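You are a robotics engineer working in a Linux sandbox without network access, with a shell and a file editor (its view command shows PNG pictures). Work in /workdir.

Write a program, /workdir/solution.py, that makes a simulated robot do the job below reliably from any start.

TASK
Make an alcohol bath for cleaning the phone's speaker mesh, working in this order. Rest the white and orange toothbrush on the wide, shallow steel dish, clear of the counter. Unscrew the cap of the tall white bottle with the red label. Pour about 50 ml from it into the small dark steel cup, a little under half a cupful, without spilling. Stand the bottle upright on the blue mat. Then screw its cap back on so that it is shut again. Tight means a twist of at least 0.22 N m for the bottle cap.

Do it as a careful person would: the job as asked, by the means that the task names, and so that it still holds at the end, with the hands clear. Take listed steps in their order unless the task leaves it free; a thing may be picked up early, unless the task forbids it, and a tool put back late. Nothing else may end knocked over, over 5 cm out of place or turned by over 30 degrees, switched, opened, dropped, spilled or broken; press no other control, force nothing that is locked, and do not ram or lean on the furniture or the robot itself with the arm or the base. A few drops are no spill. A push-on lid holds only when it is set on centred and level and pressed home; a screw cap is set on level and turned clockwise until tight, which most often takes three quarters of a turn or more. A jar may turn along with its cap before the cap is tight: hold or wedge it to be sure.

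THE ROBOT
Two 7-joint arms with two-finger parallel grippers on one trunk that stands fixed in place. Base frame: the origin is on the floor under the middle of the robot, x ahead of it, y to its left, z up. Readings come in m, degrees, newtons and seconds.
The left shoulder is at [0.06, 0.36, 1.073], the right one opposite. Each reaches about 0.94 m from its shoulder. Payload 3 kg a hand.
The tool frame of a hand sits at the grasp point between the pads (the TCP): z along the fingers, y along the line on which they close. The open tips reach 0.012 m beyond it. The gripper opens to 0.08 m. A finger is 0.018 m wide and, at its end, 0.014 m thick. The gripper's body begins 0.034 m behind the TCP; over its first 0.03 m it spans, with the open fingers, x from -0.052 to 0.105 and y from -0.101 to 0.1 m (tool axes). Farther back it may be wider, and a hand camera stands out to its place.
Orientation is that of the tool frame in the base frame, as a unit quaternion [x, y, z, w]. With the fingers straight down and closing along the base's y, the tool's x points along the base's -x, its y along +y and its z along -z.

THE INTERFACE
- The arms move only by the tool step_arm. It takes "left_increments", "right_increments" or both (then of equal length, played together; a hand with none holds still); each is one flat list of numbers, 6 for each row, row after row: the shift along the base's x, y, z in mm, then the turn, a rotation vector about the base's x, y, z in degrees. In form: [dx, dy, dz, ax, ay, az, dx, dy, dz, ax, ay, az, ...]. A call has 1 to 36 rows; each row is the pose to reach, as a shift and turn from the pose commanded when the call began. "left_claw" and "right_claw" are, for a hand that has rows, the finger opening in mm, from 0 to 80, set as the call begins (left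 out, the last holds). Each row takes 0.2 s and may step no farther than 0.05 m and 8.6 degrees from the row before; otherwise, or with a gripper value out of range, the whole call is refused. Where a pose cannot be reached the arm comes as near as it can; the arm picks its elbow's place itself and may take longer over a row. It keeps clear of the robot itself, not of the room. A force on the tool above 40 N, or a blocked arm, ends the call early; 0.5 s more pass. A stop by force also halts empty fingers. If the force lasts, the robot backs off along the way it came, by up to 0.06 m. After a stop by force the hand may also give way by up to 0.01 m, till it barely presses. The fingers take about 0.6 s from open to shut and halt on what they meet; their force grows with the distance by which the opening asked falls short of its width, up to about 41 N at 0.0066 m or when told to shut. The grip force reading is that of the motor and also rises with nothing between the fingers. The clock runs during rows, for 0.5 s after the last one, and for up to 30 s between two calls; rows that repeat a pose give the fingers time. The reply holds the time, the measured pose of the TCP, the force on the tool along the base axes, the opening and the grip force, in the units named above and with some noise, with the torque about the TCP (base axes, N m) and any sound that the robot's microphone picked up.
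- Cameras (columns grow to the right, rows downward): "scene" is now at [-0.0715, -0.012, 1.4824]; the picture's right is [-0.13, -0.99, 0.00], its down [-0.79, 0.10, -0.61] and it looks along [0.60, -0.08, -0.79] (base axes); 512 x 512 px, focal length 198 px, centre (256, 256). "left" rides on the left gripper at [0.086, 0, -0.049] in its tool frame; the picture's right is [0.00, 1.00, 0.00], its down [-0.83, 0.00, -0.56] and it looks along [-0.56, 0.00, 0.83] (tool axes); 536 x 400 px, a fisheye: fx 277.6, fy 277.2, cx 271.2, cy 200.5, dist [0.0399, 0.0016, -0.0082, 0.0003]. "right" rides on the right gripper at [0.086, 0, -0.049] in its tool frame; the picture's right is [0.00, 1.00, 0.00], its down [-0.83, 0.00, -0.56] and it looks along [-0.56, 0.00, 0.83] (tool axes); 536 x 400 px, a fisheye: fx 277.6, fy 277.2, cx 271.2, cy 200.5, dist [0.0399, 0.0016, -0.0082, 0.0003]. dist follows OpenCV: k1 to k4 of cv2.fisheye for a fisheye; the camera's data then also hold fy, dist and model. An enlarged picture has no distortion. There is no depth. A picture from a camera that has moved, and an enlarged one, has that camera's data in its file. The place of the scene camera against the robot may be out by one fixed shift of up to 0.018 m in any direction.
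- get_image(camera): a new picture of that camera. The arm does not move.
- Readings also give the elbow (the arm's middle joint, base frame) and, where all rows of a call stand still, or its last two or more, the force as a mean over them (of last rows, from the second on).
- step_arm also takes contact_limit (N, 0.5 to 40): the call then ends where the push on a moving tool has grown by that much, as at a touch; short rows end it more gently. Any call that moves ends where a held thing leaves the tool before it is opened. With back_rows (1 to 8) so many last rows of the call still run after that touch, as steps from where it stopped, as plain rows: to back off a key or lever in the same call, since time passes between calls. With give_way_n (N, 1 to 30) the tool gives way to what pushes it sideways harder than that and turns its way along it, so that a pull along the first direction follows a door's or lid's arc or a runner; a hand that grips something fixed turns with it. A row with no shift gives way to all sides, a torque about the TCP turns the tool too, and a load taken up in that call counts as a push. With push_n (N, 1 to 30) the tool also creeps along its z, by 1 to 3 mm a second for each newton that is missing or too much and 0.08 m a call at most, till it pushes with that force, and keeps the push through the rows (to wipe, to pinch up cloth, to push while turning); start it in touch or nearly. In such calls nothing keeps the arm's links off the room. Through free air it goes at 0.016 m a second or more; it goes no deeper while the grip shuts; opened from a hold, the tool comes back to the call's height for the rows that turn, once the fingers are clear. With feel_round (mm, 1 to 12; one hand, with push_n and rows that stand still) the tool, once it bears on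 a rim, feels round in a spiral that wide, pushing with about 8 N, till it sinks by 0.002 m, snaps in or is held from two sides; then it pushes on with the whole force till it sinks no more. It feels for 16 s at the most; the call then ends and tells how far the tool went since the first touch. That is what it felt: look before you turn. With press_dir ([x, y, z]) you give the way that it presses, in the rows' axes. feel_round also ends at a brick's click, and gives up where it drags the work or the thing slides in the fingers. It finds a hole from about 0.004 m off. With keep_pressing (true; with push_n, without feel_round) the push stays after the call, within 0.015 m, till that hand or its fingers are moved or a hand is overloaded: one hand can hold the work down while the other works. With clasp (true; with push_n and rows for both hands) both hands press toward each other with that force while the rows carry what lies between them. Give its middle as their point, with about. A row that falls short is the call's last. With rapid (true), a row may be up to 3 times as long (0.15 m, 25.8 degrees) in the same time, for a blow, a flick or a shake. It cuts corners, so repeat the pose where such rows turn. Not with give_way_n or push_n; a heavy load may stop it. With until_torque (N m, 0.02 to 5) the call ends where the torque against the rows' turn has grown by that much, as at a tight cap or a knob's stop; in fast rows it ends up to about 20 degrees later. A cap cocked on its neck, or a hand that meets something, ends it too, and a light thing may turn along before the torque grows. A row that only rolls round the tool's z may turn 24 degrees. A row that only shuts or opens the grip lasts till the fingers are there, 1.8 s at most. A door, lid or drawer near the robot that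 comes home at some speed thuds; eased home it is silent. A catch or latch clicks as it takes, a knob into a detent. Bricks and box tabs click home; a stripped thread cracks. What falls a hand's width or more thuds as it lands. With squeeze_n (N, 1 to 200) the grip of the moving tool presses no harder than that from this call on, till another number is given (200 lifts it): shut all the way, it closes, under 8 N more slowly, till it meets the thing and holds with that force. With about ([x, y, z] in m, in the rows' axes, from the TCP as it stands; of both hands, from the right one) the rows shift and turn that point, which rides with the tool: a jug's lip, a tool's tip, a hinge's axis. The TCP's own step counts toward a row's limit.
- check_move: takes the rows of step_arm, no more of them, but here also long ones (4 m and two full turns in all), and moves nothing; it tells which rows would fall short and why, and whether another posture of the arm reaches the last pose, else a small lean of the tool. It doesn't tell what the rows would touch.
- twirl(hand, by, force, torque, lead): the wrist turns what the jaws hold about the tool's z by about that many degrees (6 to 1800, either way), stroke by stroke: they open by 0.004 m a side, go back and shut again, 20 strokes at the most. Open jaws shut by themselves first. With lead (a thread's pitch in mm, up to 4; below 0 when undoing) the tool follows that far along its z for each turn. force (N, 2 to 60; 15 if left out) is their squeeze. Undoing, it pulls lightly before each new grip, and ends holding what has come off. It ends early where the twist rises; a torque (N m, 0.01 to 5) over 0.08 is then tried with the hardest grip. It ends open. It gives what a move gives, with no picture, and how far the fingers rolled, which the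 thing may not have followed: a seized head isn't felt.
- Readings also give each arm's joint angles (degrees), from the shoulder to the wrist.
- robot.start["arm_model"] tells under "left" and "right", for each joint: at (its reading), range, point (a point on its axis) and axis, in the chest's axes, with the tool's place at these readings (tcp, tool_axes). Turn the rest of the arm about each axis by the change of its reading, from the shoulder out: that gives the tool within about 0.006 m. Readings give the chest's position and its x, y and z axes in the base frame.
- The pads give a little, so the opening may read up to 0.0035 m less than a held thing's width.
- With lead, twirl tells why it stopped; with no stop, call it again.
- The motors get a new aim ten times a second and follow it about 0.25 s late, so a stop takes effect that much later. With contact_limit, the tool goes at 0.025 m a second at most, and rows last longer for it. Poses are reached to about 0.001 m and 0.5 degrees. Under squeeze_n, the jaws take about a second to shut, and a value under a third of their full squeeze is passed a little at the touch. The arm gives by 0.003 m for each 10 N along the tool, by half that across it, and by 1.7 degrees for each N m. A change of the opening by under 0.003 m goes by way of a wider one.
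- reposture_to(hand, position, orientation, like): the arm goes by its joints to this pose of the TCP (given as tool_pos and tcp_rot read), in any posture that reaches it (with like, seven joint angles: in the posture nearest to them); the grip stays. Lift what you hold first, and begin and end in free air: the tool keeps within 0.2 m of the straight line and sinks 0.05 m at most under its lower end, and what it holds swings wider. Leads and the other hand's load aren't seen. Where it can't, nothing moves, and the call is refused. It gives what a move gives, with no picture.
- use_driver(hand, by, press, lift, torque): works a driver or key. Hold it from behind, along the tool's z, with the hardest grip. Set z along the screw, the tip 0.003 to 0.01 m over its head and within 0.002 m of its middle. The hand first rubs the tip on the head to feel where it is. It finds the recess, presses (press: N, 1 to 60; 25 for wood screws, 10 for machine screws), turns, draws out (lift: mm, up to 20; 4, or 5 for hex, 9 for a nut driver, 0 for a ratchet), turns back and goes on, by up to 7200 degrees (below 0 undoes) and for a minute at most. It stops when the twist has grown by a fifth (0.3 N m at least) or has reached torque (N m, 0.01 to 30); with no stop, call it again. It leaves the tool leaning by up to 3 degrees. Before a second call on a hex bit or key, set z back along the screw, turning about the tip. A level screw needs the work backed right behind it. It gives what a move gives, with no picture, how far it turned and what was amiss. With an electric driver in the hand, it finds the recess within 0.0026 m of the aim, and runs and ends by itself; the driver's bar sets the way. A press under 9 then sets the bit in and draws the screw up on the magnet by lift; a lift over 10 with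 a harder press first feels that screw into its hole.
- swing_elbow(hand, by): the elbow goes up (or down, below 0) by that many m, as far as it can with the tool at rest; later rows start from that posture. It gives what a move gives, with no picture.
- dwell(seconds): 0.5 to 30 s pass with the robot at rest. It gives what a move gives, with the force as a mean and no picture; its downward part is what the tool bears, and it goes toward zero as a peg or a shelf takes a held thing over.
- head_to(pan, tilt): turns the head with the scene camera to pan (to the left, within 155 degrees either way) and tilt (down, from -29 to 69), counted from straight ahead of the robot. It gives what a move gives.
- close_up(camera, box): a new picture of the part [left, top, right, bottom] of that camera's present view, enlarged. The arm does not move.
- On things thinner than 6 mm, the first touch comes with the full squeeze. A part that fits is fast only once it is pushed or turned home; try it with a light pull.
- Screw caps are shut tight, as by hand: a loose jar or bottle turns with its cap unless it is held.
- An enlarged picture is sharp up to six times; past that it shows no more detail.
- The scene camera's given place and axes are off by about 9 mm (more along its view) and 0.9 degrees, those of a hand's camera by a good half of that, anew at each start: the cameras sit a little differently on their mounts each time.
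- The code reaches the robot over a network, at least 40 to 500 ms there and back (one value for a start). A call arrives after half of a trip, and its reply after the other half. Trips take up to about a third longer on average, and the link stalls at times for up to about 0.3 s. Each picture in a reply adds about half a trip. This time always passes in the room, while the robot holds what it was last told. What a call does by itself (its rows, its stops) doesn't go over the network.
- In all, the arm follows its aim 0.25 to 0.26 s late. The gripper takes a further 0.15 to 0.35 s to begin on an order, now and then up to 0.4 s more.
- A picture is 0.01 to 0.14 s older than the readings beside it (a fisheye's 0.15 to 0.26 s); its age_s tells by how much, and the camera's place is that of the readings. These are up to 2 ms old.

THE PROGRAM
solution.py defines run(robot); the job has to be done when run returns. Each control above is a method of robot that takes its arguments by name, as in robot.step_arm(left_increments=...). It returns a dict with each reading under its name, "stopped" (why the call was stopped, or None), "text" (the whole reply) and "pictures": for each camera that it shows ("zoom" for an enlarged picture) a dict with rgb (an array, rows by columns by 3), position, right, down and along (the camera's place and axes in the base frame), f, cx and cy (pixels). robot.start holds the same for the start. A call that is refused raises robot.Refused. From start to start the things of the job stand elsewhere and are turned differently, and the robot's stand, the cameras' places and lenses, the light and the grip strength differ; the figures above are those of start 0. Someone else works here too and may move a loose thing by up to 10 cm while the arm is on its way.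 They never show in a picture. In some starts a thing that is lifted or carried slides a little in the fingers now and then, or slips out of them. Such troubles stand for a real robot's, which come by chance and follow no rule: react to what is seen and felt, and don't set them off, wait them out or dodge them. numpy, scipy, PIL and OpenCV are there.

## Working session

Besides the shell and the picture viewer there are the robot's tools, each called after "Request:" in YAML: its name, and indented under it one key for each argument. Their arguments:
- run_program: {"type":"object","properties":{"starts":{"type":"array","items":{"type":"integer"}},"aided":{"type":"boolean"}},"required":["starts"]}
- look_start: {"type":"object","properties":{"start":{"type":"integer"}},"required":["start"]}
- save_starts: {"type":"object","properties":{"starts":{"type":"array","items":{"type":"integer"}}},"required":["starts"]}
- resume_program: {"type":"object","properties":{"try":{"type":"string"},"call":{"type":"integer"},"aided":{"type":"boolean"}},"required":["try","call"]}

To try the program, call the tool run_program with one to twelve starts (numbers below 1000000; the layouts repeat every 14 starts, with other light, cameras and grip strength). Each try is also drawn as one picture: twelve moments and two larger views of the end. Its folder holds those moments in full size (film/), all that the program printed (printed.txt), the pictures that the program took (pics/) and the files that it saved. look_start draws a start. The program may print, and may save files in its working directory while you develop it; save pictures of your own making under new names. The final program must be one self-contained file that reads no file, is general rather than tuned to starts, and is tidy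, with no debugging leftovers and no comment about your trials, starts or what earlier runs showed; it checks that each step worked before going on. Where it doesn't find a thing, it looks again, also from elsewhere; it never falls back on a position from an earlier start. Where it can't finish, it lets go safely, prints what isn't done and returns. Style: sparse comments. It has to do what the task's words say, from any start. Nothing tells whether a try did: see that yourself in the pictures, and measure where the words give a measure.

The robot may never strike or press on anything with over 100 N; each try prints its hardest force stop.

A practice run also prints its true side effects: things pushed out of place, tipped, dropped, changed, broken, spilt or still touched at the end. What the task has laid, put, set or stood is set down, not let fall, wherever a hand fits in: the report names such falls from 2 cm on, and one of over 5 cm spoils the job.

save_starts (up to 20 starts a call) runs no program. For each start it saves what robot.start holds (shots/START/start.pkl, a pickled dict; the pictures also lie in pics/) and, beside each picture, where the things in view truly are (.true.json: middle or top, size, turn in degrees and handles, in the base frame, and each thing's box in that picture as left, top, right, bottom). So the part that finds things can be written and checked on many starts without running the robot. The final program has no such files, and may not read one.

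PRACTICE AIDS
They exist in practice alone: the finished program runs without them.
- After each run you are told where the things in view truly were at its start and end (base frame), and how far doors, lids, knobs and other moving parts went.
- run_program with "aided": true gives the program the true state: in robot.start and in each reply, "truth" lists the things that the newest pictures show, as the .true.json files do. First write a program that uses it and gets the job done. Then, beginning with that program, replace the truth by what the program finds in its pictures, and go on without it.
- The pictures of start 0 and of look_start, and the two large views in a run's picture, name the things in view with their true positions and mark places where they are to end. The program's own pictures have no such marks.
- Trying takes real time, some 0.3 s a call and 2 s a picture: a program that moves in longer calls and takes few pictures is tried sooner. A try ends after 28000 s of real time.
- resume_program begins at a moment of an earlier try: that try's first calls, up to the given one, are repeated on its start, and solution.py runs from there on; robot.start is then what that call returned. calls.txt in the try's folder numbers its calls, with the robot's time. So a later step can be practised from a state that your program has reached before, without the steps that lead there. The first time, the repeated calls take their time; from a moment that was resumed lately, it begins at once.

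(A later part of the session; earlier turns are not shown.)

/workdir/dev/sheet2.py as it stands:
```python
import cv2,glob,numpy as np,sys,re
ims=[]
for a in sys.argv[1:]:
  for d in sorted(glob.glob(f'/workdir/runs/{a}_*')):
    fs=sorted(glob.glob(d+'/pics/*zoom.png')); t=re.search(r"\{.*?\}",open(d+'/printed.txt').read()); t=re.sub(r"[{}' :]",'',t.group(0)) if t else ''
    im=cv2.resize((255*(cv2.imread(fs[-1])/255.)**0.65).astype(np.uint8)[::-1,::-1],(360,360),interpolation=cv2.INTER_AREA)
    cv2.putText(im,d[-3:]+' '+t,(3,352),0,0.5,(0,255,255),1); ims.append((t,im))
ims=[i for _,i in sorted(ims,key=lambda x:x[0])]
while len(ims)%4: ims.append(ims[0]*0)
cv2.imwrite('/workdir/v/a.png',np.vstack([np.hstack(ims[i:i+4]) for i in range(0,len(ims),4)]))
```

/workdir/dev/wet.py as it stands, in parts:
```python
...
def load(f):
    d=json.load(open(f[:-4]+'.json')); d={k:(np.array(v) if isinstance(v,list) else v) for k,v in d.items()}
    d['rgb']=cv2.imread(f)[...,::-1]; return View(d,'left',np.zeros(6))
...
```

Request:
run_program:
  starts: [300,301,302,303,304,305,306,307,308,309,310,311]
  aided: true

```text
start 300: the program ran to its end; ended at 336 s after 158 calls; force stops 0; side effects: alcohol bottle is still touched; alcohol bottle/cap is still touched; picture: runs/030_start300/film.png
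truly, at the start (base frame, m): toothbrush middle [0.506, -0.017, 0.809], turned -113.0 degrees; steel parts dish middle [0.8, 0.06, 0.821], turned -90.0 degrees; alcohol bottle middle [0.553, -0.226, 0.893], turned 9.0 degrees; steel rinse cup middle [0.56, -0.355, 0.826], turned -60.0 degrees; silicone repair mat middle [0.578, 0.087, 0.802], turned -90.0 degrees; bottle cap middle [0.553, -0.226, 0.98], turned 9.0 degrees; phone back cover middle [0.68, 0.173, 0.808], turned 94.0 degrees; pry pick middle [0.571, 0.193, 0.802], turned -80.0 degrees; sim card middle [0.671, 0.087, 0.803], turned -101.0 degrees; sim tray middle [0.671, 0.086, 0.803], turned -100.0 degrees; pink swivel cap middle [0.705, 0.073, 0.808], turned to -0.0 degrees (shut 0.0, open 360.0); pink screwdriver middle [0.698, 0.018, 0.806], turned 83.0 degrees; used display pouch middle [0.618, 0.337, 0.806], turned 169.0 degrees; lens blister middle [0.762, 0.293, 0.802], turned -93.0 degrees; spare camera lens middle [0.767, 0.293, 0.802], turned -93.0 degrees; opened phone middle [0.519, 0.34, 0.811], turned -80.0 degrees
truly, at the end (base frame, m): toothbrush middle [0.506, -0.017, 0.809], turned -113.0 degrees; steel parts dish middle [0.8, 0.06, 0.821], turned -90.0 degrees; alcohol bottle middle [0.63, -0.437, 0.942], turned 7.0 degrees; steel rinse cup middle [0.56, -0.355, 0.826], turned -60.0 degrees; silicone repair mat middle [0.578, 0.087, 0.802], turned -90.0 degrees; bottle cap middle [0.524, -0.161, 1.156], turned -52.0 degrees; red lead middle [0.676, -0.348, 0.805]; battery pack middle [0.726, -0.376, 0.815], turned -37.0 degrees; lead connector middle [0.704, -0.313, 0.802], turned -100.0 degrees; short lead middle [0.732, -0.333, 0.803]; main board middle [0.55, -0.58,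 0.801], turned -78.0 degrees; black wrapper middle [0.637, -0.249, 0.8]; teal phone middle [0.756, -0.264, 0.806], turned -89.0 degrees; camera module middle [0.675, -0.199, 0.806], turned -115.0 degrees; microfibre cloth middle [0.638, -0.174, 0.805]; old battery middle [0.69, -0.182, 0.802], turned -124.0 degrees
truly, parts that move: pink swivel cap turns from 0 (shut) to 360 (open) degrees: -0 at the start, -0 to -0 on the way, -0 at the end
{'lip': 0.002, 'H': 0.084, 'dip': 30} AIM raised 0 q[3, 18, -21, 134, 101, 57, -46] @84.9 0 0 @85.5 0 0 @86.6 0 0 @87.2 0 0 @88.4 7 9 10 @84.6 16 P16 @89.0 24 29 34 35 36 @89.9 41 45 46 49 @85.9 50 P50

start 301: the program ran to its end; ended at 358 s after 176 calls; force stops 0; side effects: alcohol bottle is still touched; alcohol bottle/cap is still touched; picture: runs/030_start301/film.png
truly, at the start (base frame, m): toothbrush middle [0.506, -0.017, 0.809], turned -113.0 degrees; steel parts dish middle [0.8, 0.06, 0.821], turned -90.0 degrees; alcohol bottle middle [0.501, -0.328, 0.893], turned 71.0 degrees; steel rinse cup middle [0.594, -0.492, 0.826], turned -153.0 degrees; silicone repair mat middle [0.578, 0.087, 0.802], turned -90.0 degrees; bottle cap middle [0.501, -0.328, 0.98], turned 71.0 degrees; black wrapper middle [0.637, -0.249, 0.8]; red lead middle [0.676, -0.348, 0.805]; microfibre cloth middle [0.637, -0.175, 0.805]; main board middle [0.55, -0.58, 0.801], turned -78.0 degrees; pry pick middle [0.571, 0.193, 0.802], turned -80.0 degrees
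truly, at the end (base frame, m): toothbrush middle [0.506, -0.017, 0.809], turned -113.0 degrees; steel parts dish middle [0.8, 0.06, 0.821], turned -90.0 degrees; alcohol bottle middle [0.684, -0.599, 0.943], turned 66.0 degrees; steel rinse cup middle [0.594, -0.492, 0.826], turned -153.0 degrees; silicone repair mat middle [0.578, 0.087, 0.802], turned -90.0 degrees; bottle cap middle [0.524, -0.29, 1.17], turned 33.0 degrees; main board middle [0.55, -0.58, 0.801], turned -78.0 degrees; pliers middle [0.549, -0.708, 0.808], turned -10.0 degrees; insulating tape middle [0.87, -0.58, 0.809], turned -90.0 degrees; spring clamp middle [0.87, -0.715, 0.814], turned -70.0 degrees; battery pack middle [0.725, -0.376, 0.815], turned -37.0 degrees; red lead middle [0.676, -0.348, 0.805]; kitchen scale middle [0.63, -0.87, 0.809], turned -90.0 degrees; short lead middle [0.732, -0.333, 0.803]; lead connector middle [0.704, -0.314, 0.802], turned -100.0 degrees; power bank middle [0.85, -0.89, 0.808], turned -85.0 degrees
truly, parts that move: pink swivel cap turns from 0 (shut) to 360 (open) degrees: -0 at the start, -0 to -0 on the way, -0 at the end; green swivel cap turns from 0 (shut) to 360 (open) degrees: 0 at the start, 0 to 0 on the way, 0 at the end
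{'lip': 0.002, 'H': 0.084, 'dip': 30} AIM raised 0 q[-20, 33, -13, 111, 85, 64, -37] @85.2 0 0 @85.7 0 0 @86.6 0 0 @87.8 3 7 13 11 19 19 16 24 @83.7 22 P22 @88.4 25 27 28 28 @84.7 29 P29 @89.3 40 41 43 @89.6 54 @85.9 52 P52

start 302: the program ran to its end; ended at 342 s after 170 calls; force stops 0; side effects: alcohol bottle is still touched; alcohol bottle/cap is still touched; picture: runs/030_start302/film.png
truly, at the start (base frame, m): toothbrush middle [0.506, 0.033, 0.809], turned -113.0 degrees; steel parts dish middle [0.8, 0.11, 0.821], turned -90.0 degrees; alcohol bottle middle [0.516, -0.173, 0.893], turned -114.0 degrees; steel rinse cup middle [0.494, -0.304, 0.826], turned 15.0 degrees; silicone repair mat middle [0.578, 0.137, 0.802], turned -90.0 degrees; bottle cap middle [0.516, -0.173, 0.98], turned -114.0 degrees; pry pick middle [0.571, 0.243, 0.802], turned -80.0 degrees; sim tray middle [0.671, 0.136, 0.803], turned -100.0 degrees; pink swivel cap middle [0.705, 0.123, 0.808], turned to -0.0 degrees (shut 0.0, open 360.0); black wrapper middle [0.637, -0.199, 0.8]; phone back cover middle [0.68, 0.223, 0.808], turned 94.0 degrees; pink screwdriver middle [0.698, 0.068, 0.806], turned 83.0 degrees; microfibre cloth middle [0.637, -0.125, 0.805]; red lead middle [0.676, -0.298, 0.805]; camera module middle [0.675, -0.149, 0.806], turned -115.0 degrees; tape roll middle [0.758, 0.004, 0.816], turned -31.0 degrees
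truly, at the end (base frame, m): toothbrush middle [0.506, 0.033, 0.809], turned -113.0 degrees; steel parts dish middle [0.8, 0.11, 0.821], turned -90.0 degrees; alcohol bottle middle [0.58, -0.408, 0.943], turned -131.0 degrees; steel rinse cup middle [0.494, -0.304, 0.826], turned 15.0 degrees; silicone repair mat middle [0.578, 0.137, 0.802], turned -90.0 degrees; bottle cap middle [0.466, -0.106, 1.156], turned 167.0 degrees; main board middle [0.55, -0.53, 0.801], turned -78.0 degrees; red lead middle [0.676, -0.298, 0.805]; battery pack middle [0.725, -0.326, 0.815], turned -37.0 degrees; short lead middle [0.732, -0.283, 0.803]; black wrapper middle [0.637, -0.199, 0.8]; pliers middle [0.549, -0.658, 0.808], turned -10.0 degrees; teal phone middle [0.756, -0.214, 0.806], turned -89.0 degrees; camera module middle [0.675, -0.149, 0.806], turned -115.0 degrees; microfibre cloth middle [0.637, -0.125, 0.805]; old battery middle [0.69, -0.132, 0.802], turned -124.0 degrees
truly, parts that move: pink swivel cap turns from 0 (shut) to 360 (open) degrees: -0 at the start, -0 to -0 on the way, -0 at the end
{'lip': 0.002, 'H': 0.084, 'dip': 30} AIM raised 0 q[-89, 46, 77, 142, 87, 12, -56] @84.6 0 0 @85.7 0 0 @86.0 0 0 @87.2 0 0 @88.1 9 12 13 12 @84.5 27 P27 @88.4 27 27 27 @84.7 32 P32 @89.1 37 38 41 43 46 46 47 @85.4 48 P48

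start 303: the program ran to its end; ended at 390 s after 173 calls; force stops 0; side effects: alcohol bottle is still touched; alcohol bottle/cap is still touched; picture: runs/030_start303/film.png
truly, at the start (base frame, m): toothbrush middle [0.556, 0.033, 0.809], turned -113.0 degrees; steel parts dish middle [0.85, 0.11, 0.821], turned -90.0 degrees; alcohol bottle middle [0.571, -0.182, 0.893], turned 39.0 degrees; steel rinse cup middle [0.588, -0.412, 0.826], turned -75.0 degrees; silicone repair mat middle [0.628, 0.137, 0.802], turned -90.0 degrees; bottle cap middle [0.571, -0.182, 0.98], turned 39.0 degrees; pry pick middle [0.621, 0.243, 0.802], turned -80.0 degrees; phone back cover middle [0.73, 0.223, 0.808], turned 94.0 degrees; sim tray middle [0.721, 0.136, 0.803], turned -100.0 degrees; opened phone middle [0.569, 0.39, 0.811], turned -80.0 degrees; pink swivel cap middle [0.755, 0.123, 0.808], turned to -0.0 degrees (shut 0.0, open 360.0); used display pouch middle [0.668, 0.387, 0.806], turned 169.0 degrees; pink screwdriver middle [0.748, 0.068, 0.806], turned 83.0 degrees; red lead middle [0.726, -0.298, 0.805]; black wrapper middle [0.687, -0.199, 0.8]; main board middle [0.6, -0.53, 0.801], turned -78.0 degrees
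truly, at the end (base frame, m): toothbrush middle [0.556, 0.033, 0.809], turned -113.0 degrees; steel parts dish middle [0.85, 0.11, 0.821], turned -90.0 degrees; alcohol bottle middle [0.672, -0.513, 0.946], turned 34.0 degrees; steel rinse cup middle [0.588, -0.412, 0.826], turned -75.0 degrees; silicone repair mat middle [0.628, 0.137, 0.802], turned -90.0 degrees; bottle cap middle [0.543, -0.22, 1.153], turned 1.0 degrees; main board middle [0.6, -0.53, 0.801], turned -78.0 degrees; pliers middle [0.6, -0.658, 0.808], turned -10.0 degrees; battery pack middle [0.776, -0.326, 0.815], turned -37.0 degrees; red lead middle [0.726, -0.298, 0.805]; insulating tape middle [0.92, -0.53, 0.809], turned -90.0 degrees; short lead middle [0.782, -0.283, 0.803]; spring clamp middle [0.921, -0.664, 0.814], turned -70.0 degrees; kitchen scale middle [0.68, -0.82, 0.809], turned -90.0 degrees; black wrapper middle [0.687, -0.199, 0.8]; teal phone middle [0.806, -0.214, 0.806], turned -89.0 degrees
truly, parts that move: pink swivel cap turns from 0 (shut) to 360 (open) degrees: -0 at the start, -0 to -0 on the way, -0 at the end
{'lip': 0.012, 'H': 0.089, 'dip': 26} AIM raised 0 q[2, 29, -29, 122, 100, 68, -42] @84.9 0 0 @86.0 0 0 @86.8 0 0 @87.8 87 @84.1 10 P10 @87.4 12 14 14 @83.5 14 P14 @88.5 92 @84.4 18 P18 @88.4 27 23 30 31 31 @89.4 90 @85.2 45 P45 @89.1 93 @85.2 49 P49

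start 304: the program ran to its end; ended at 376 s after 179 calls; force stops 0; side effects: alcohol bottle is still touched; alcohol bottle/cap is still touched; picture: runs/030_start304/film.png
truly, at the start (base frame, m): toothbrush middle [0.556, 0.033, 0.809], turned -113.0 degrees; steel parts dish middle [0.85, 0.11, 0.821], turned -90.0 degrees; alcohol bottle middle [0.597, -0.227, 0.893], turned 112.0 degrees; steel rinse cup middle [0.538, -0.451, 0.826], turned 113.0 degrees; silicone repair mat middle [0.628, 0.137, 0.802], turned -90.0 degrees; bottle cap middle [0.597, -0.227, 0.98], turned 112.0 degrees; pry pick middle [0.621, 0.243, 0.802], turned -80.0 degrees; sim tray middle [0.721, 0.136, 0.803], turned -100.0 degrees; pink screwdriver middle [0.748, 0.068, 0.806], turned 83.0 degrees; pink swivel cap middle [0.755, 0.123, 0.808], turned to -0.0 degrees (shut 0.0, open 360.0); phone back cover middle [0.73, 0.223, 0.808], turned 94.0 degrees; glue tube middle [0.758, -0.049, 0.809], turned -165.0 degrees; tape roll middle [0.808, 0.004, 0.816], turned -31.0 degrees; microfibre cloth middle [0.688, -0.124, 0.805]; opened phone middle [0.569, 0.39, 0.811], turned -80.0 degrees; used display pouch middle [0.668, 0.387, 0.806], turned 169.0 degrees
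truly, at the end (base frame, m): toothbrush middle [0.556, 0.033, 0.809], turned -113.0 degrees; steel parts dish middle [0.85, 0.11, 0.821], turned -90.0 degrees; alcohol bottle middle [0.611, -0.538, 0.947], turned 109.0 degrees; steel rinse cup middle [0.538, -0.451, 0.826], turned 113.0 degrees; silicone repair mat middle [0.628, 0.137, 0.802], turned -90.0 degrees; bottle cap middle [0.503, -0.258, 1.154], turned 72.0 degrees; main board middle [0.6, -0.53, 0.801], turned -78.0 degrees; pliers middle [0.6, -0.658, 0.808], turned -10.0 degrees; red lead middle [0.726, -0.298, 0.805]; battery pack middle [0.776, -0.326, 0.815], turned -37.0 degrees; kitchen scale middle [0.68, -0.82, 0.809], turned -90.0 degrees; insulating tape middle [0.92, -0.53, 0.809], turned -90.0 degrees; short lead middle [0.782, -0.283, 0.803]; lead connector middle [0.754, -0.263, 0.802], turned -100.0 degrees; spring clamp middle [0.921, -0.664, 0.814], turned -70.0 degrees; black wrapper middle [0.687, -0.199, 0.8]
truly, parts that move: pink swivel cap turns from 0 (shut) to 360 (open) degrees: -0 at the start, -0 to -0 on the way, -0 at the end
{'lip': 0.012, 'H': 0.089, 'dip': 26} AIM raised 0 q[-13, 21, -18, 130, 93, 66, -46] @85.4 0 0 @86.1 0 0 @87.1 0 0 @88.1 7 93 @84.2 13 P13 @87.5 13 14 14 @83.8 13 P13 @88.5 22 26 27 29 29 @84.5 30 P30 @89.2 37 41 44 46 48 46 @89.5 92 @85.8 49 P49

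start 305: the program ran to its end; ended at 493 s after 218 calls; force stops 0; side effects: alcohol bottle is still touched; alcohol bottle/cap is still touched; picture: runs/030_start305/film.png
truly, at the start (base frame, m): toothbrush middle [0.506, -0.017, 0.809], turned -113.0 degrees; steel parts dish middle [0.8, 0.06, 0.821], turned -90.0 degrees; alcohol bottle middle [0.549, -0.292, 0.893], turned -131.0 degrees; steel rinse cup middle [0.655, -0.516, 0.826], turned 70.0 degrees; silicone repair mat middle [0.578, 0.087, 0.802], turned -90.0 degrees; bottle cap middle [0.549, -0.292, 0.98], turned -131.0 degrees; main board middle [0.55, -0.58, 0.801], turned -78.0 degrees; sim tray middle [0.671, 0.086, 0.803], turned -100.0 degrees; pink swivel cap middle [0.705, 0.073, 0.808], turned to -0.0 degrees (shut 0.0, open 360.0); pry pick middle [0.571, 0.193, 0.802], turned -80.0 degrees; phone back cover middle [0.68, 0.173, 0.808], turned 94.0 degrees; pink screwdriver middle [0.698, 0.018, 0.806], turned 83.0 degrees; red lead middle [0.676, -0.348, 0.805]; tape roll middle [0.758, -0.046, 0.816], turned -31.0 degrees; black wrapper middle [0.637, -0.249, 0.8]; battery pack middle [0.726, -0.376, 0.815], turned -37.0 degrees
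truly, at the end (base frame, m): toothbrush middle [0.506, -0.017, 0.809], turned -113.0 degrees; steel parts dish middle [0.8, 0.06, 0.821], turned -90.0 degrees; alcohol bottle middle [0.738, -0.615, 0.947], turned -137.0 degrees; steel rinse cup middle [0.655, -0.516, 0.826], turned 70.0 degrees; silicone repair mat middle [0.578, 0.087, 0.802], turned -90.0 degrees; bottle cap middle [0.536, -0.275, 1.228], turned -158.0 degrees; insulating tape middle [0.87, -0.58, 0.809], turned -90.0 degrees; spring clamp middle [0.871, -0.714, 0.814], turned -70.0 degrees; main board middle [0.55, -0.58, 0.801], turned -78.0 degrees; pliers middle [0.55, -0.708, 0.808], turned -10.0 degrees; battery pack middle [0.726, -0.376, 0.815], turned -37.0 degrees; kitchen scale middle [0.63, -0.87, 0.809], turned -90.0 degrees; red lead middle [0.676, -0.348, 0.805]; short lead middle [0.732, -0.333, 0.803]; power bank middle [0.85, -0.89, 0.808], turned -85.0 degrees; third left small parts cabinet drawer middle [1.085, -0.634, 0.902], slid to 0.0 (shut 0.0, open 0.125)
truly, parts that move: pink swivel cap turns from 0 (shut) to 360 (open) degrees: -0 at the start, -0 to -0 on the way, -0 at the end; third left small parts cabinet drawer slides from 0 (shut) to 125 (open) mm: 0 at the start, 0 to 0 on the way, 0 at the end; second left small parts cabinet drawer slides from 0 (shut) to 125 (open) mm: 0 at the start, 0 to 0 on the way, 0 at the end
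{'lip': 0.012, 'H': 0.089, 'dip': 26} AIM raised 0 q[-18, 41, -16, 99, 90, 69, -34] @85.1 0 0 @85.8 0 0 @86.9 92 @83.0 0 P0 @86.7 0 0 @87.5 90 @83.6 3 P3 @87.6 88 @83.5 10 P10 @87.5 90 @83.7 13 P13 @87.4 92 @83.3 14 P14 @87.4 90 @83.5 14 P14 @87.3 16 17 17 @83.7 17 P17 @88.1 20 23 25 27 29 30 32 34 @83.6 35 P35 @88.9 88 @84.9 39 P39 @88.7 90 @85.1 39 P39 @88.3 92 @84.7 39 P39 @88.1 90 @84.3 39 P39 @87.8 90 @84.1 39 P39 @87.3 92 @83.9 39 P39 @87.0 92 @83.1 39 P39 @86.9 91 @82.8 39 P39

start 306: the program ran to its end; ended at 527 s after 246 calls; force stops 0; side effects: alcohol bottle tipped; alcohol bottle is still touched; alcohol bottle/cap is still touched; picture: runs/030_start306/film.png
truly, at the start (base frame, m): toothbrush middle [0.506, 0.033, 0.809], turned -113.0 degrees; steel parts dish middle [0.8, 0.11, 0.821], turned -90.0 degrees; alcohol bottle middle [0.517, -0.193, 0.893], turned -111.0 degrees; steel rinse cup middle [0.59, -0.432, 0.826], turned 87.0 degrees; silicone repair mat middle [0.578, 0.137, 0.802], turned -90.0 degrees; bottle cap middle [0.517, -0.193, 0.98], turned -111.0 degrees; red lead middle [0.676, -0.298, 0.805]; black wrapper middle [0.637, -0.199, 0.8]; battery pack middle [0.726, -0.326, 0.815], turned -37.0 degrees; microfibre cloth middle [0.638, -0.124, 0.805]
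truly, at the end (base frame, m): toothbrush middle [0.506, 0.033, 0.809], turned -113.0 degrees; steel parts dish middle [0.8, 0.11, 0.821], turned -90.0 degrees; alcohol bottle middle [0.641, -0.494, 0.888], turned -135.0 degrees; steel rinse cup middle [0.59, -0.432, 0.826], turned 87.0 degrees; silicone repair mat middle [0.578, 0.137, 0.802], turned -90.0 degrees; bottle cap middle [0.542, -0.239, 1.157], turned -159.0 degrees; main board middle [0.55, -0.53, 0.801], turned -78.0 degrees; pliers middle [0.55, -0.658, 0.808], turned -10.0 degrees; battery pack middle [0.726, -0.326, 0.815], turned -37.0 degrees; red lead middle [0.676, -0.298, 0.805]; insulating tape middle [0.87, -0.53, 0.809], turned -90.0 degrees; short lead middle [0.732, -0.283, 0.803]; spring clamp middle [0.871, -0.664, 0.814], turned -70.0 degrees; kitchen scale middle [0.63, -0.82, 0.809], turned -90.0 degrees; black wrapper middle [0.637, -0.199, 0.8]; teal phone middle [0.756, -0.214, 0.806], turned -89.0 degrees
truly, parts that move: pink swivel cap turns from 0 (shut) to 360 (open) degrees: -0 at the start, -0 to -0 on the way, -0 at the end
Traceback (most recent call last):
  File "solution.py", line 1403, in run
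    job.survey(); job.open_bottle(); job.pour()
                                     ~~~~~~~~^^
  File "solution.py", line 1292, in pour
    raise Trouble(f'the cup holds only about {self.poured:.0f} ml')
<run_path>.Trouble: the cup holds only about 34 ml
{'lip': 0.012, 'H': 0.089, 'dip': 26} AIM raised 0 q[-9, 28, -18, 120, 96, 65, -43] @84.9 0 0 @85.6 0 0 @86.4 0 0 @87.4 0 0 @88.1 93 @84.7 17 P17 @87.7 18 20 21 22 @83.8 23 P23 @88.7 93 @84.5 28 P28 @88.8 92 @85.1 32 P32 @88.5 93 @84.5 32 P32 @88.5 91 @84.5 34 P34 @88.6 92 @84.7 34 P34 @88.3 91 @84.4 34 P34 @88.2 92 @84.6 34 P34 @88.0 90 @84.1 34 P34 @87.8 91 @83.9 34 P34 @87.5 34 34 34 @88.1 92 @84.6 34 P34 @87.4 92 @84.1 34 P34 @87.2 91 @83.3 34 P34 @87.1 34 34 34 @87.4 92 @83.7 34 P34 @87.4 91 @83.6 34 P34

start 307: the program ran to its end; ended at 345 s after 167 calls; force stops 0; side effects: alcohol bottle/cap tipped; alcohol bottle/cap on the floor; alcohol bottle is still touched; picture: runs/030_start307/film.png
truly, at the start (base frame, m): toothbrush middle [0.456, 0.033, 0.809], turned -113.0 degrees; steel parts dish middle [0.75, 0.11, 0.821], turned -90.0 degrees; alcohol bottle middle [0.495, -0.188, 0.893], turned 132.0 degrees; steel rinse cup middle [0.521, -0.449, 0.826], turned 175.0 degrees; silicone repair mat middle [0.528, 0.137, 0.802], turned -90.0 degrees; bottle cap middle [0.495, -0.188, 0.98], turned 132.0 degrees; pink swivel cap middle [0.655, 0.123, 0.808], turned to -0.0 degrees (shut 0.0, open 360.0); pink screwdriver middle [0.648, 0.068, 0.806], turned 83.0 degrees; sim tray middle [0.621, 0.136, 0.803], turned -100.0 degrees; sim card middle [0.621, 0.137, 0.803], turned -101.0 degrees; tape roll middle [0.708, 0.004, 0.816], turned -31.0 degrees; phone back cover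 middle [0.63, 0.223, 0.808], turned 94.0 degrees; rubber band middle [0.743, 0.203, 0.801], turned -86.0 degrees; glue tube middle [0.658, -0.049, 0.809], turned -165.0 degrees; camera gasket middle [0.511, 0.005, 0.803], turned -55.0 degrees; pry pick middle [0.521, 0.243, 0.802], turned -80.0 degrees
truly, at the end (base frame, m): toothbrush middle [0.456, 0.033, 0.809], turned -113.0 degrees; steel parts dish middle [0.75, 0.11, 0.821], turned -90.0 degrees; alcohol bottle middle [0.61, -0.555, 0.941], turned 115.0 degrees; steel rinse cup middle [0.521, -0.449, 0.826], turned 175.0 degrees; silicone repair mat middle [0.528, 0.137, 0.802], turned -90.0 degrees; main board middle [0.5, -0.53, 0.801], turned -78.0 degrees; pliers middle [0.5, -0.658, 0.808], turned -10.0 degrees; insulating tape middle [0.82, -0.53, 0.809], turned -90.0 degrees; spring clamp middle [0.821, -0.664, 0.814], turned -70.0 degrees; battery pack middle [0.676, -0.326, 0.815], turned -37.0 degrees; kitchen scale middle [0.58, -0.82, 0.809], turned -90.0 degrees; red lead middle [0.626, -0.298, 0.805]; short lead middle [0.682, -0.283, 0.803]; lead connector middle [0.654, -0.263, 0.802], turned -100.0 degrees; power bank middle [0.8, -0.84, 0.808], turned -85.0 degrees; black wrapper middle [0.587, -0.199, 0.8]
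truly, parts that move: pink swivel cap turns from 0 (shut) to 360 (open) degrees: -0 at the start, -0 to -0 on the way, -0 at the end
{'lip': 0.002, 'H': 0.084, 'dip': 30} AIM raised 0 q[-18, 22, -15, 128, 88, 63, -44] @85.1 0 1 @86.2 0 0 @86.9 0 0 @88.0 6 6 10 9 17 12 13 16 @83.8 12 P12 @88.8 22 27 30 24 29 35 35 35 @89.4 41 43 45 45 @89.7 49 @85.8 50 P50

start 308: the program ran to its end; ended at 533 s after 245 calls; force stops 0; side effects: alcohol bottle is still touched; alcohol bottle/cap is still touched; picture: runs/030_start308/film.png
truly, at the start (base frame, m): toothbrush middle [0.556, 0.033, 0.809], turned -113.0 degrees; steel parts dish middle [0.85, 0.11, 0.821], turned -90.0 degrees; alcohol bottle middle [0.545, -0.196, 0.893], turned -27.0 degrees; steel rinse cup middle [0.573, -0.346, 0.826], turned -151.0 degrees; silicone repair mat middle [0.628, 0.137, 0.802], turned -90.0 degrees; bottle cap middle [0.545, -0.196, 0.98], turned -27.0 degrees; pry pick middle [0.621, 0.243, 0.802], turned -80.0 degrees; sim tray middle [0.721, 0.136, 0.803], turned -100.0 degrees; phone back cover middle [0.73, 0.223, 0.808], turned 94.0 degrees; pink swivel cap middle [0.755, 0.123, 0.808], turned to -0.0 degrees (shut 0.0, open 360.0); red lead middle [0.726, -0.298, 0.805]; pink screwdriver middle [0.748, 0.068, 0.806], turned 83.0 degrees; black wrapper middle [0.687, -0.199, 0.8]; opened phone middle [0.569, 0.39, 0.811], turned -80.0 degrees; battery pack middle [0.776, -0.326, 0.815], turned -37.0 degrees; used display pouch middle [0.668, 0.387, 0.806], turned 169.0 degrees
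truly, at the end (base frame, m): toothbrush middle [0.556, 0.033, 0.809], turned -113.0 degrees; steel parts dish middle [0.85, 0.11, 0.821], turned -90.0 degrees; alcohol bottle middle [0.655, -0.445, 0.947], turned -37.0 degrees; steel rinse cup middle [0.573, -0.346, 0.826], turned -151.0 degrees; silicone repair mat middle [0.628, 0.137, 0.802], turned -90.0 degrees; bottle cap middle [0.536, -0.153, 1.156], turned -90.0 degrees; main board middle [0.6, -0.53, 0.801], turned -78.0 degrees; red lead middle [0.726, -0.298, 0.805]; battery pack middle [0.776, -0.326, 0.815], turned -37.0 degrees; short lead middle [0.782, -0.283, 0.803]; lead connector middle [0.754, -0.263, 0.802], turned -100.0 degrees; pliers middle [0.6, -0.658, 0.808], turned -10.0 degrees; black wrapper middle [0.687, -0.199, 0.8]; insulating tape middle [0.92, -0.53, 0.809], turned -90.0 degrees; teal phone middle [0.806, -0.214, 0.806], turned -89.0 degrees; camera module middle [0.725, -0.149, 0.806], turned -115.0 degrees
truly, parts that move: pink swivel cap turns from 0 (shut) to 360 (open) degrees: -0 at the start, -0 to -0 on the way, -0 at the end
{'lip': 0.012, 'H': 0.089, 'dip': 26} AIM raised 0 q[2, 22, -21, 130, 104, 61, -46] @85.2 0 0 @85.9 0 0 @87.0 93 @83.0 3 P3 @86.9 6 3 3 4 @82.7 3 P3 @87.8 9 11 13 14 14 @84.3 15 P15 @88.2 93 @84.4 22 P22 @87.7 23 26 28 29 30 @84.3 30 P30 @88.2 30 30 30 @89.1 93 @85.2 39 P39 @89.0 92 @85.3 40 P40 @88.9 92 @85.0 42 P42 @88.7 92 @85.1 42 P42 @88.0 92 @84.6 42 P42 @87.7 92 @83.7 42 P42 @87.3 92 @83.8 42 P42 @87.3 92 @83.4 42 P42 @86.9 92 @83.3 42 P42 @86.2 93 @82.7 42 P42 @86.1 92 @82.4 42 P42

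start 309: the program ran to its end; ended at 341 s after 179 calls; force stops 0; side effects: alcohol bottle is still touched; alcohol bottle/cap is still touched; picture: runs/030_start309/film.png
truly, at the start (base frame, m): toothbrush middle [0.506, 0.033, 0.809], turned -113.0 degrees; steel parts dish middle [0.8, 0.11, 0.821], turned -90.0 degrees; alcohol bottle middle [0.487, -0.173, 0.893], turned -174.0 degrees; steel rinse cup middle [0.53, -0.338, 0.826], turned 124.0 degrees; silicone repair mat middle [0.578, 0.137, 0.802], turned -90.0 degrees; bottle cap middle [0.487, -0.173, 0.98], turned -174.0 degrees; pry pick middle [0.571, 0.243, 0.802], turned -80.0 degrees; sim tray middle [0.671, 0.136, 0.803], turned -100.0 degrees; phone back cover middle [0.68, 0.223, 0.808], turned 94.0 degrees; pink swivel cap middle [0.705, 0.123, 0.808], turned to -0.0 degrees (shut 0.0, open 360.0); pink screwdriver middle [0.698, 0.068, 0.806], turned 83.0 degrees; opened phone middle [0.519, 0.39, 0.811], turned -80.0 degrees; used display pouch middle [0.618, 0.387, 0.806], turned 169.0 degrees; red lead middle [0.676, -0.298, 0.805]; black wrapper middle [0.637, -0.199, 0.8]; tape roll middle [0.758, 0.004, 0.816], turned -31.0 degrees
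truly, at the end (base frame, m): toothbrush middle [0.506, 0.033, 0.809], turned -113.0 degrees; steel parts dish middle [0.8, 0.11, 0.821], turned -90.0 degrees; alcohol bottle middle [0.613, -0.435, 0.945], turned 167.0 degrees; steel rinse cup middle [0.53, -0.338, 0.826], turned 124.0 degrees; silicone repair mat middle [0.578, 0.137, 0.802], turned -90.0 degrees; bottle cap middle [0.497, -0.145, 1.156], turned -55.0 degrees; main board middle [0.55, -0.53, 0.801], turned -78.0 degrees; red lead middle [0.676, -0.298, 0.805]; battery pack middle [0.726, -0.326, 0.815], turned -37.0 degrees; short lead middle [0.732, -0.283, 0.803]; lead connector middle [0.704, -0.263, 0.802], turned -100.0 degrees; pliers middle [0.55, -0.658, 0.808], turned -10.0 degrees; black wrapper middle [0.637, -0.199, 0.8]; teal phone middle [0.756, -0.214, 0.806], turned -89.0 degrees; insulating tape middle [0.87, -0.53, 0.809], turned -90.0 degrees; camera module middle [0.675, -0.149, 0.806], turned -115.0 degrees
truly, parts that move: pink swivel cap turns from 0 (shut) to 360 (open) degrees: -0 at the start, -0 to -0 on the way, -0 at the end
{'lip': 0.012, 'H': 0.089, 'dip': 26} AIM raised 0 q[-9, 16, -10, 138, 103, 58, -51] @84.8 1 1 @86.2 1 1 @86.9 1 1 @87.7 1 2 3 9 9 9 @83.8 15 P15 @88.4 19 21 23 26 27 29 30 @84.8 31 P31 @89.2 88 @85.1 40 P40 @89.2 42 44 44 @89.2 46 48 49 @85.7 50 P50

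start 310: the program ran to its end; ended at 534 s after 227 calls; force stops 0; side effects: alcohol bottle tipped; alcohol bottle is still touched; alcohol bottle/cap is still touched; picture: runs/030_start310/film.png
truly, at the start (base frame, m): toothbrush middle [0.506, 0.033, 0.809], turned -113.0 degrees; steel parts dish middle [0.8, 0.11, 0.821], turned -90.0 degrees; alcohol bottle middle [0.519, -0.372, 0.893], turned 136.0 degrees; steel rinse cup middle [0.679, -0.454, 0.826], turned -33.0 degrees; silicone repair mat middle [0.578, 0.137, 0.802], turned -90.0 degrees; bottle cap middle [0.519, -0.372, 0.98], turned 136.0 degrees; main board middle [0.55, -0.53, 0.801], turned -78.0 degrees; red lead middle [0.676, -0.298, 0.805]; battery pack middle [0.726, -0.326, 0.815], turned -37.0 degrees; black wrapper middle [0.637, -0.199, 0.8]
truly, at the end (base frame, m): toothbrush middle [0.506, 0.033, 0.809], turned -113.0 degrees; steel parts dish middle [0.8, 0.11, 0.821], turned -90.0 degrees; alcohol bottle middle [0.734, -0.519, 0.887], turned -153.0 degrees; steel rinse cup middle [0.679, -0.454, 0.826], turned -33.0 degrees; silicone repair mat middle [0.578, 0.137, 0.802], turned -90.0 degrees; bottle cap middle [0.579, -0.246, 1.192], turned 113.0 degrees; speaker mesh middle [0.679, -0.454, 0.805], turned -32.0 degrees; insulating tape middle [0.87, -0.53, 0.809], turned -90.0 degrees; main board middle [0.55, -0.53, 0.801], turned -78.0 degrees; spring clamp middle [0.871, -0.664, 0.814], turned -70.0 degrees; battery pack middle [0.726, -0.326, 0.815], turned -37.0 degrees; red lead middle [0.676, -0.298, 0.805]; pliers middle [0.55, -0.658, 0.808], turned -10.0 degrees; short lead middle [0.732, -0.283, 0.803]; lead connector middle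 [0.704, -0.263, 0.802], turned -100.0 degrees; kitchen scale middle [0.63, -0.82, 0.809], turned -90.0 degrees
truly, parts that move: pink swivel cap turns from 0 (shut) to 360 (open) degrees: -0 at the start, -0 to -0 on the way, -0 at the end; third left small parts cabinet drawer slides from 0 (shut) to 125 (open) mm: 0 at the start, 0 to 0 on the way, 0 at the end; second left small parts cabinet drawer slides from 0 (shut) to 125 (open) mm: 0 at the start, 0 to 0 on the way, 0 at the end
Traceback (most recent call last):
  File "solution.py", line 1403, in run
    job.survey(); job.open_bottle(); job.pour()
                                     ~~~~~~~~^^
  File "solution.py", line 1292, in pour
    raise Trouble(f'the cup holds only about {self.poured:.0f} ml')
<run_path>.Trouble: the cup holds only about 0 ml
{'lip': 0.012, 'H': 0.089, 'dip': 26} AIM raised 0 q[-25, 37, 1, 103, 88, 57, -35] @85.0 0 0 @85.7 0 0 @86.4 92 @82.5 0 P0 @86.6 93 @82.9 0 P0 @86.5 94 @82.7 0 P0 @86.2 93 @82.5 0 P0 @85.9 93 @82.0 0 P0 @85.6 93 @82.0 0 P0 @85.2 0 0 @86.2 90 @82.6 0 P0 @85.9 93 @82.3 0 P0 @85.7 0 0 @86.4 91 @82.8 0 P0 @86.3 92 @82.4 0 P0 @86.3 92 @82.3 0 P0 @85.7 0 0 @87.0 89 @83.2 0 P0 @86.7 93 @82.9 0 P0 @86.6 90 @82.7 0 P0 @86.3 92 @82.5 0 P0 @86.2 90 @82.3 0 P0

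start 311: the program ran to its end; ended at 486 s after 236 calls; force stops 0; side effects: alcohol bottle tipped; alcohol bottle is still touched; alcohol bottle/cap is still touched; picture: runs/030_start311/film.png
truly, at the start (base frame, m): toothbrush middle [0.556, -0.017, 0.809], turned -113.0 degrees; steel parts dish middle [0.85, 0.06, 0.821], turned -90.0 degrees; alcohol bottle middle [0.621, -0.279, 0.893], turned 34.0 degrees; steel rinse cup middle [0.684, -0.479, 0.826], turned 179.0 degrees; silicone repair mat middle [0.628, 0.087, 0.802], turned -90.0 degrees; bottle cap middle [0.621, -0.279, 0.98], turned 34.0 degrees; pry pick middle [0.621, 0.193, 0.802], turned -80.0 degrees; phone back cover middle [0.73, 0.173, 0.808], turned 94.0 degrees; sim tray middle [0.721, 0.086, 0.803], turned -100.0 degrees; pink screwdriver middle [0.748, 0.018, 0.806], turned 83.0 degrees
truly, at the end (base frame, m): toothbrush middle [0.556, -0.017, 0.809], turned -113.0 degrees; steel parts dish middle [0.85, 0.06, 0.821], turned -90.0 degrees; alcohol bottle middle [0.739, -0.545, 0.887], turned 43.0 degrees; steel rinse cup middle [0.684, -0.479, 0.826], turned 179.0 degrees; silicone repair mat middle [0.628, 0.087, 0.802], turned -90.0 degrees; bottle cap middle [0.563, -0.254, 1.212], turned 13.0 degrees; main board middle [0.6, -0.58, 0.801], turned -78.0 degrees; insulating tape middle [0.92, -0.58, 0.809], turned -90.0 degrees; battery pack middle [0.776, -0.376, 0.815], turned -37.0 degrees; red lead middle [0.726, -0.348, 0.805]; pliers middle [0.6, -0.708, 0.808], turned -10.0 degrees; short lead middle [0.782, -0.333, 0.803]; spring clamp middle [0.921, -0.714, 0.814], turned -70.0 degrees; teal phone middle [0.806, -0.264, 0.806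], turned -89.0 degrees; black wrapper middle [0.687, -0.249, 0.8]; kitchen scale middle [0.68, -0.87, 0.809], turned -90.0 degrees
truly, parts that move: pink swivel cap turns from 0 (shut) to 360 (open) degrees: -0 at the start, -0 to -0 on the way, -0 at the end
Traceback (most recent call last):
  File "solution.py", line 1403, in run
    job.survey(); job.open_bottle(); job.pour()
                                     ~~~~~~~~^^
  File "solution.py", line 1292, in pour
    raise Trouble(f'the cup holds only about {self.poured:.0f} ml')
<run_path>.Trouble: the cup holds only about 23 ml
{'lip': 0.012, 'H': 0.089, 'dip': 26} AIM raised 0 q[-12, 41, -18, 98, 94, 66, -33] @84.7 0 0 @85.7 0 0 @86.8 93 @82.8 0 P0 @86.5 0 0 @87.6 93 @83.9 6 P6 @87.1 93 @83.3 7 P7 @86.9 7 7 7 @83.3 7 P7 @87.4 8 10 12 13 93 @83.9 15 P15 @86.8 15 16 15 @83.1 15 P15 @87.4 15 15 15 @83.9 15 P15 @87.8 92 @83.7 18 P18 @88.0 93 @84.5 22 P22 @87.7 92 @83.7 22 P22 @87.3 92 @83.7 23 P23 @87.3 92 @83.4 23 P23 @87.2 92 @83.3 23 P23 @86.7 92 @82.8 23 P23 @86.7 93 @83.0 23 P23 @86.5 93 @82.6 23 P23
```

```bash
cd /workdir && cp solution_029.py solution.py && python3 - <<'E'
import cv2,glob,json,numpy as np
d='runs/030_start307/'
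calls=open(d+'calls.txt').read().split('\n')
print([c for c in calls if 'twirl' in c])
fs=sorted(glob.glob(d+'pics/*_left.png'))
for f in fs: print(f[-12:-9], np.round(json.load(open(f[:-4]+'.json'))['position'],3), end=' | ')
print(); print(len(glob.glob(d+'pics/*')), glob.glob(d+'pics/*true*')[:3])
E
python3 dev/sheet2.py 030; cp v/a.png v/b.png
```

```text
['53 141.3 s twirl']
000 [0.584 0.112 1.192] | 002 [0.566 0.214 1.16 ] | 008 [0.337 0.159 1.172] | 012 [0.579 0.016 1.159] | 018 [0.555 0.094 1.16 ] | 021 [0.535 0.119 1.218] | 
156 []
```

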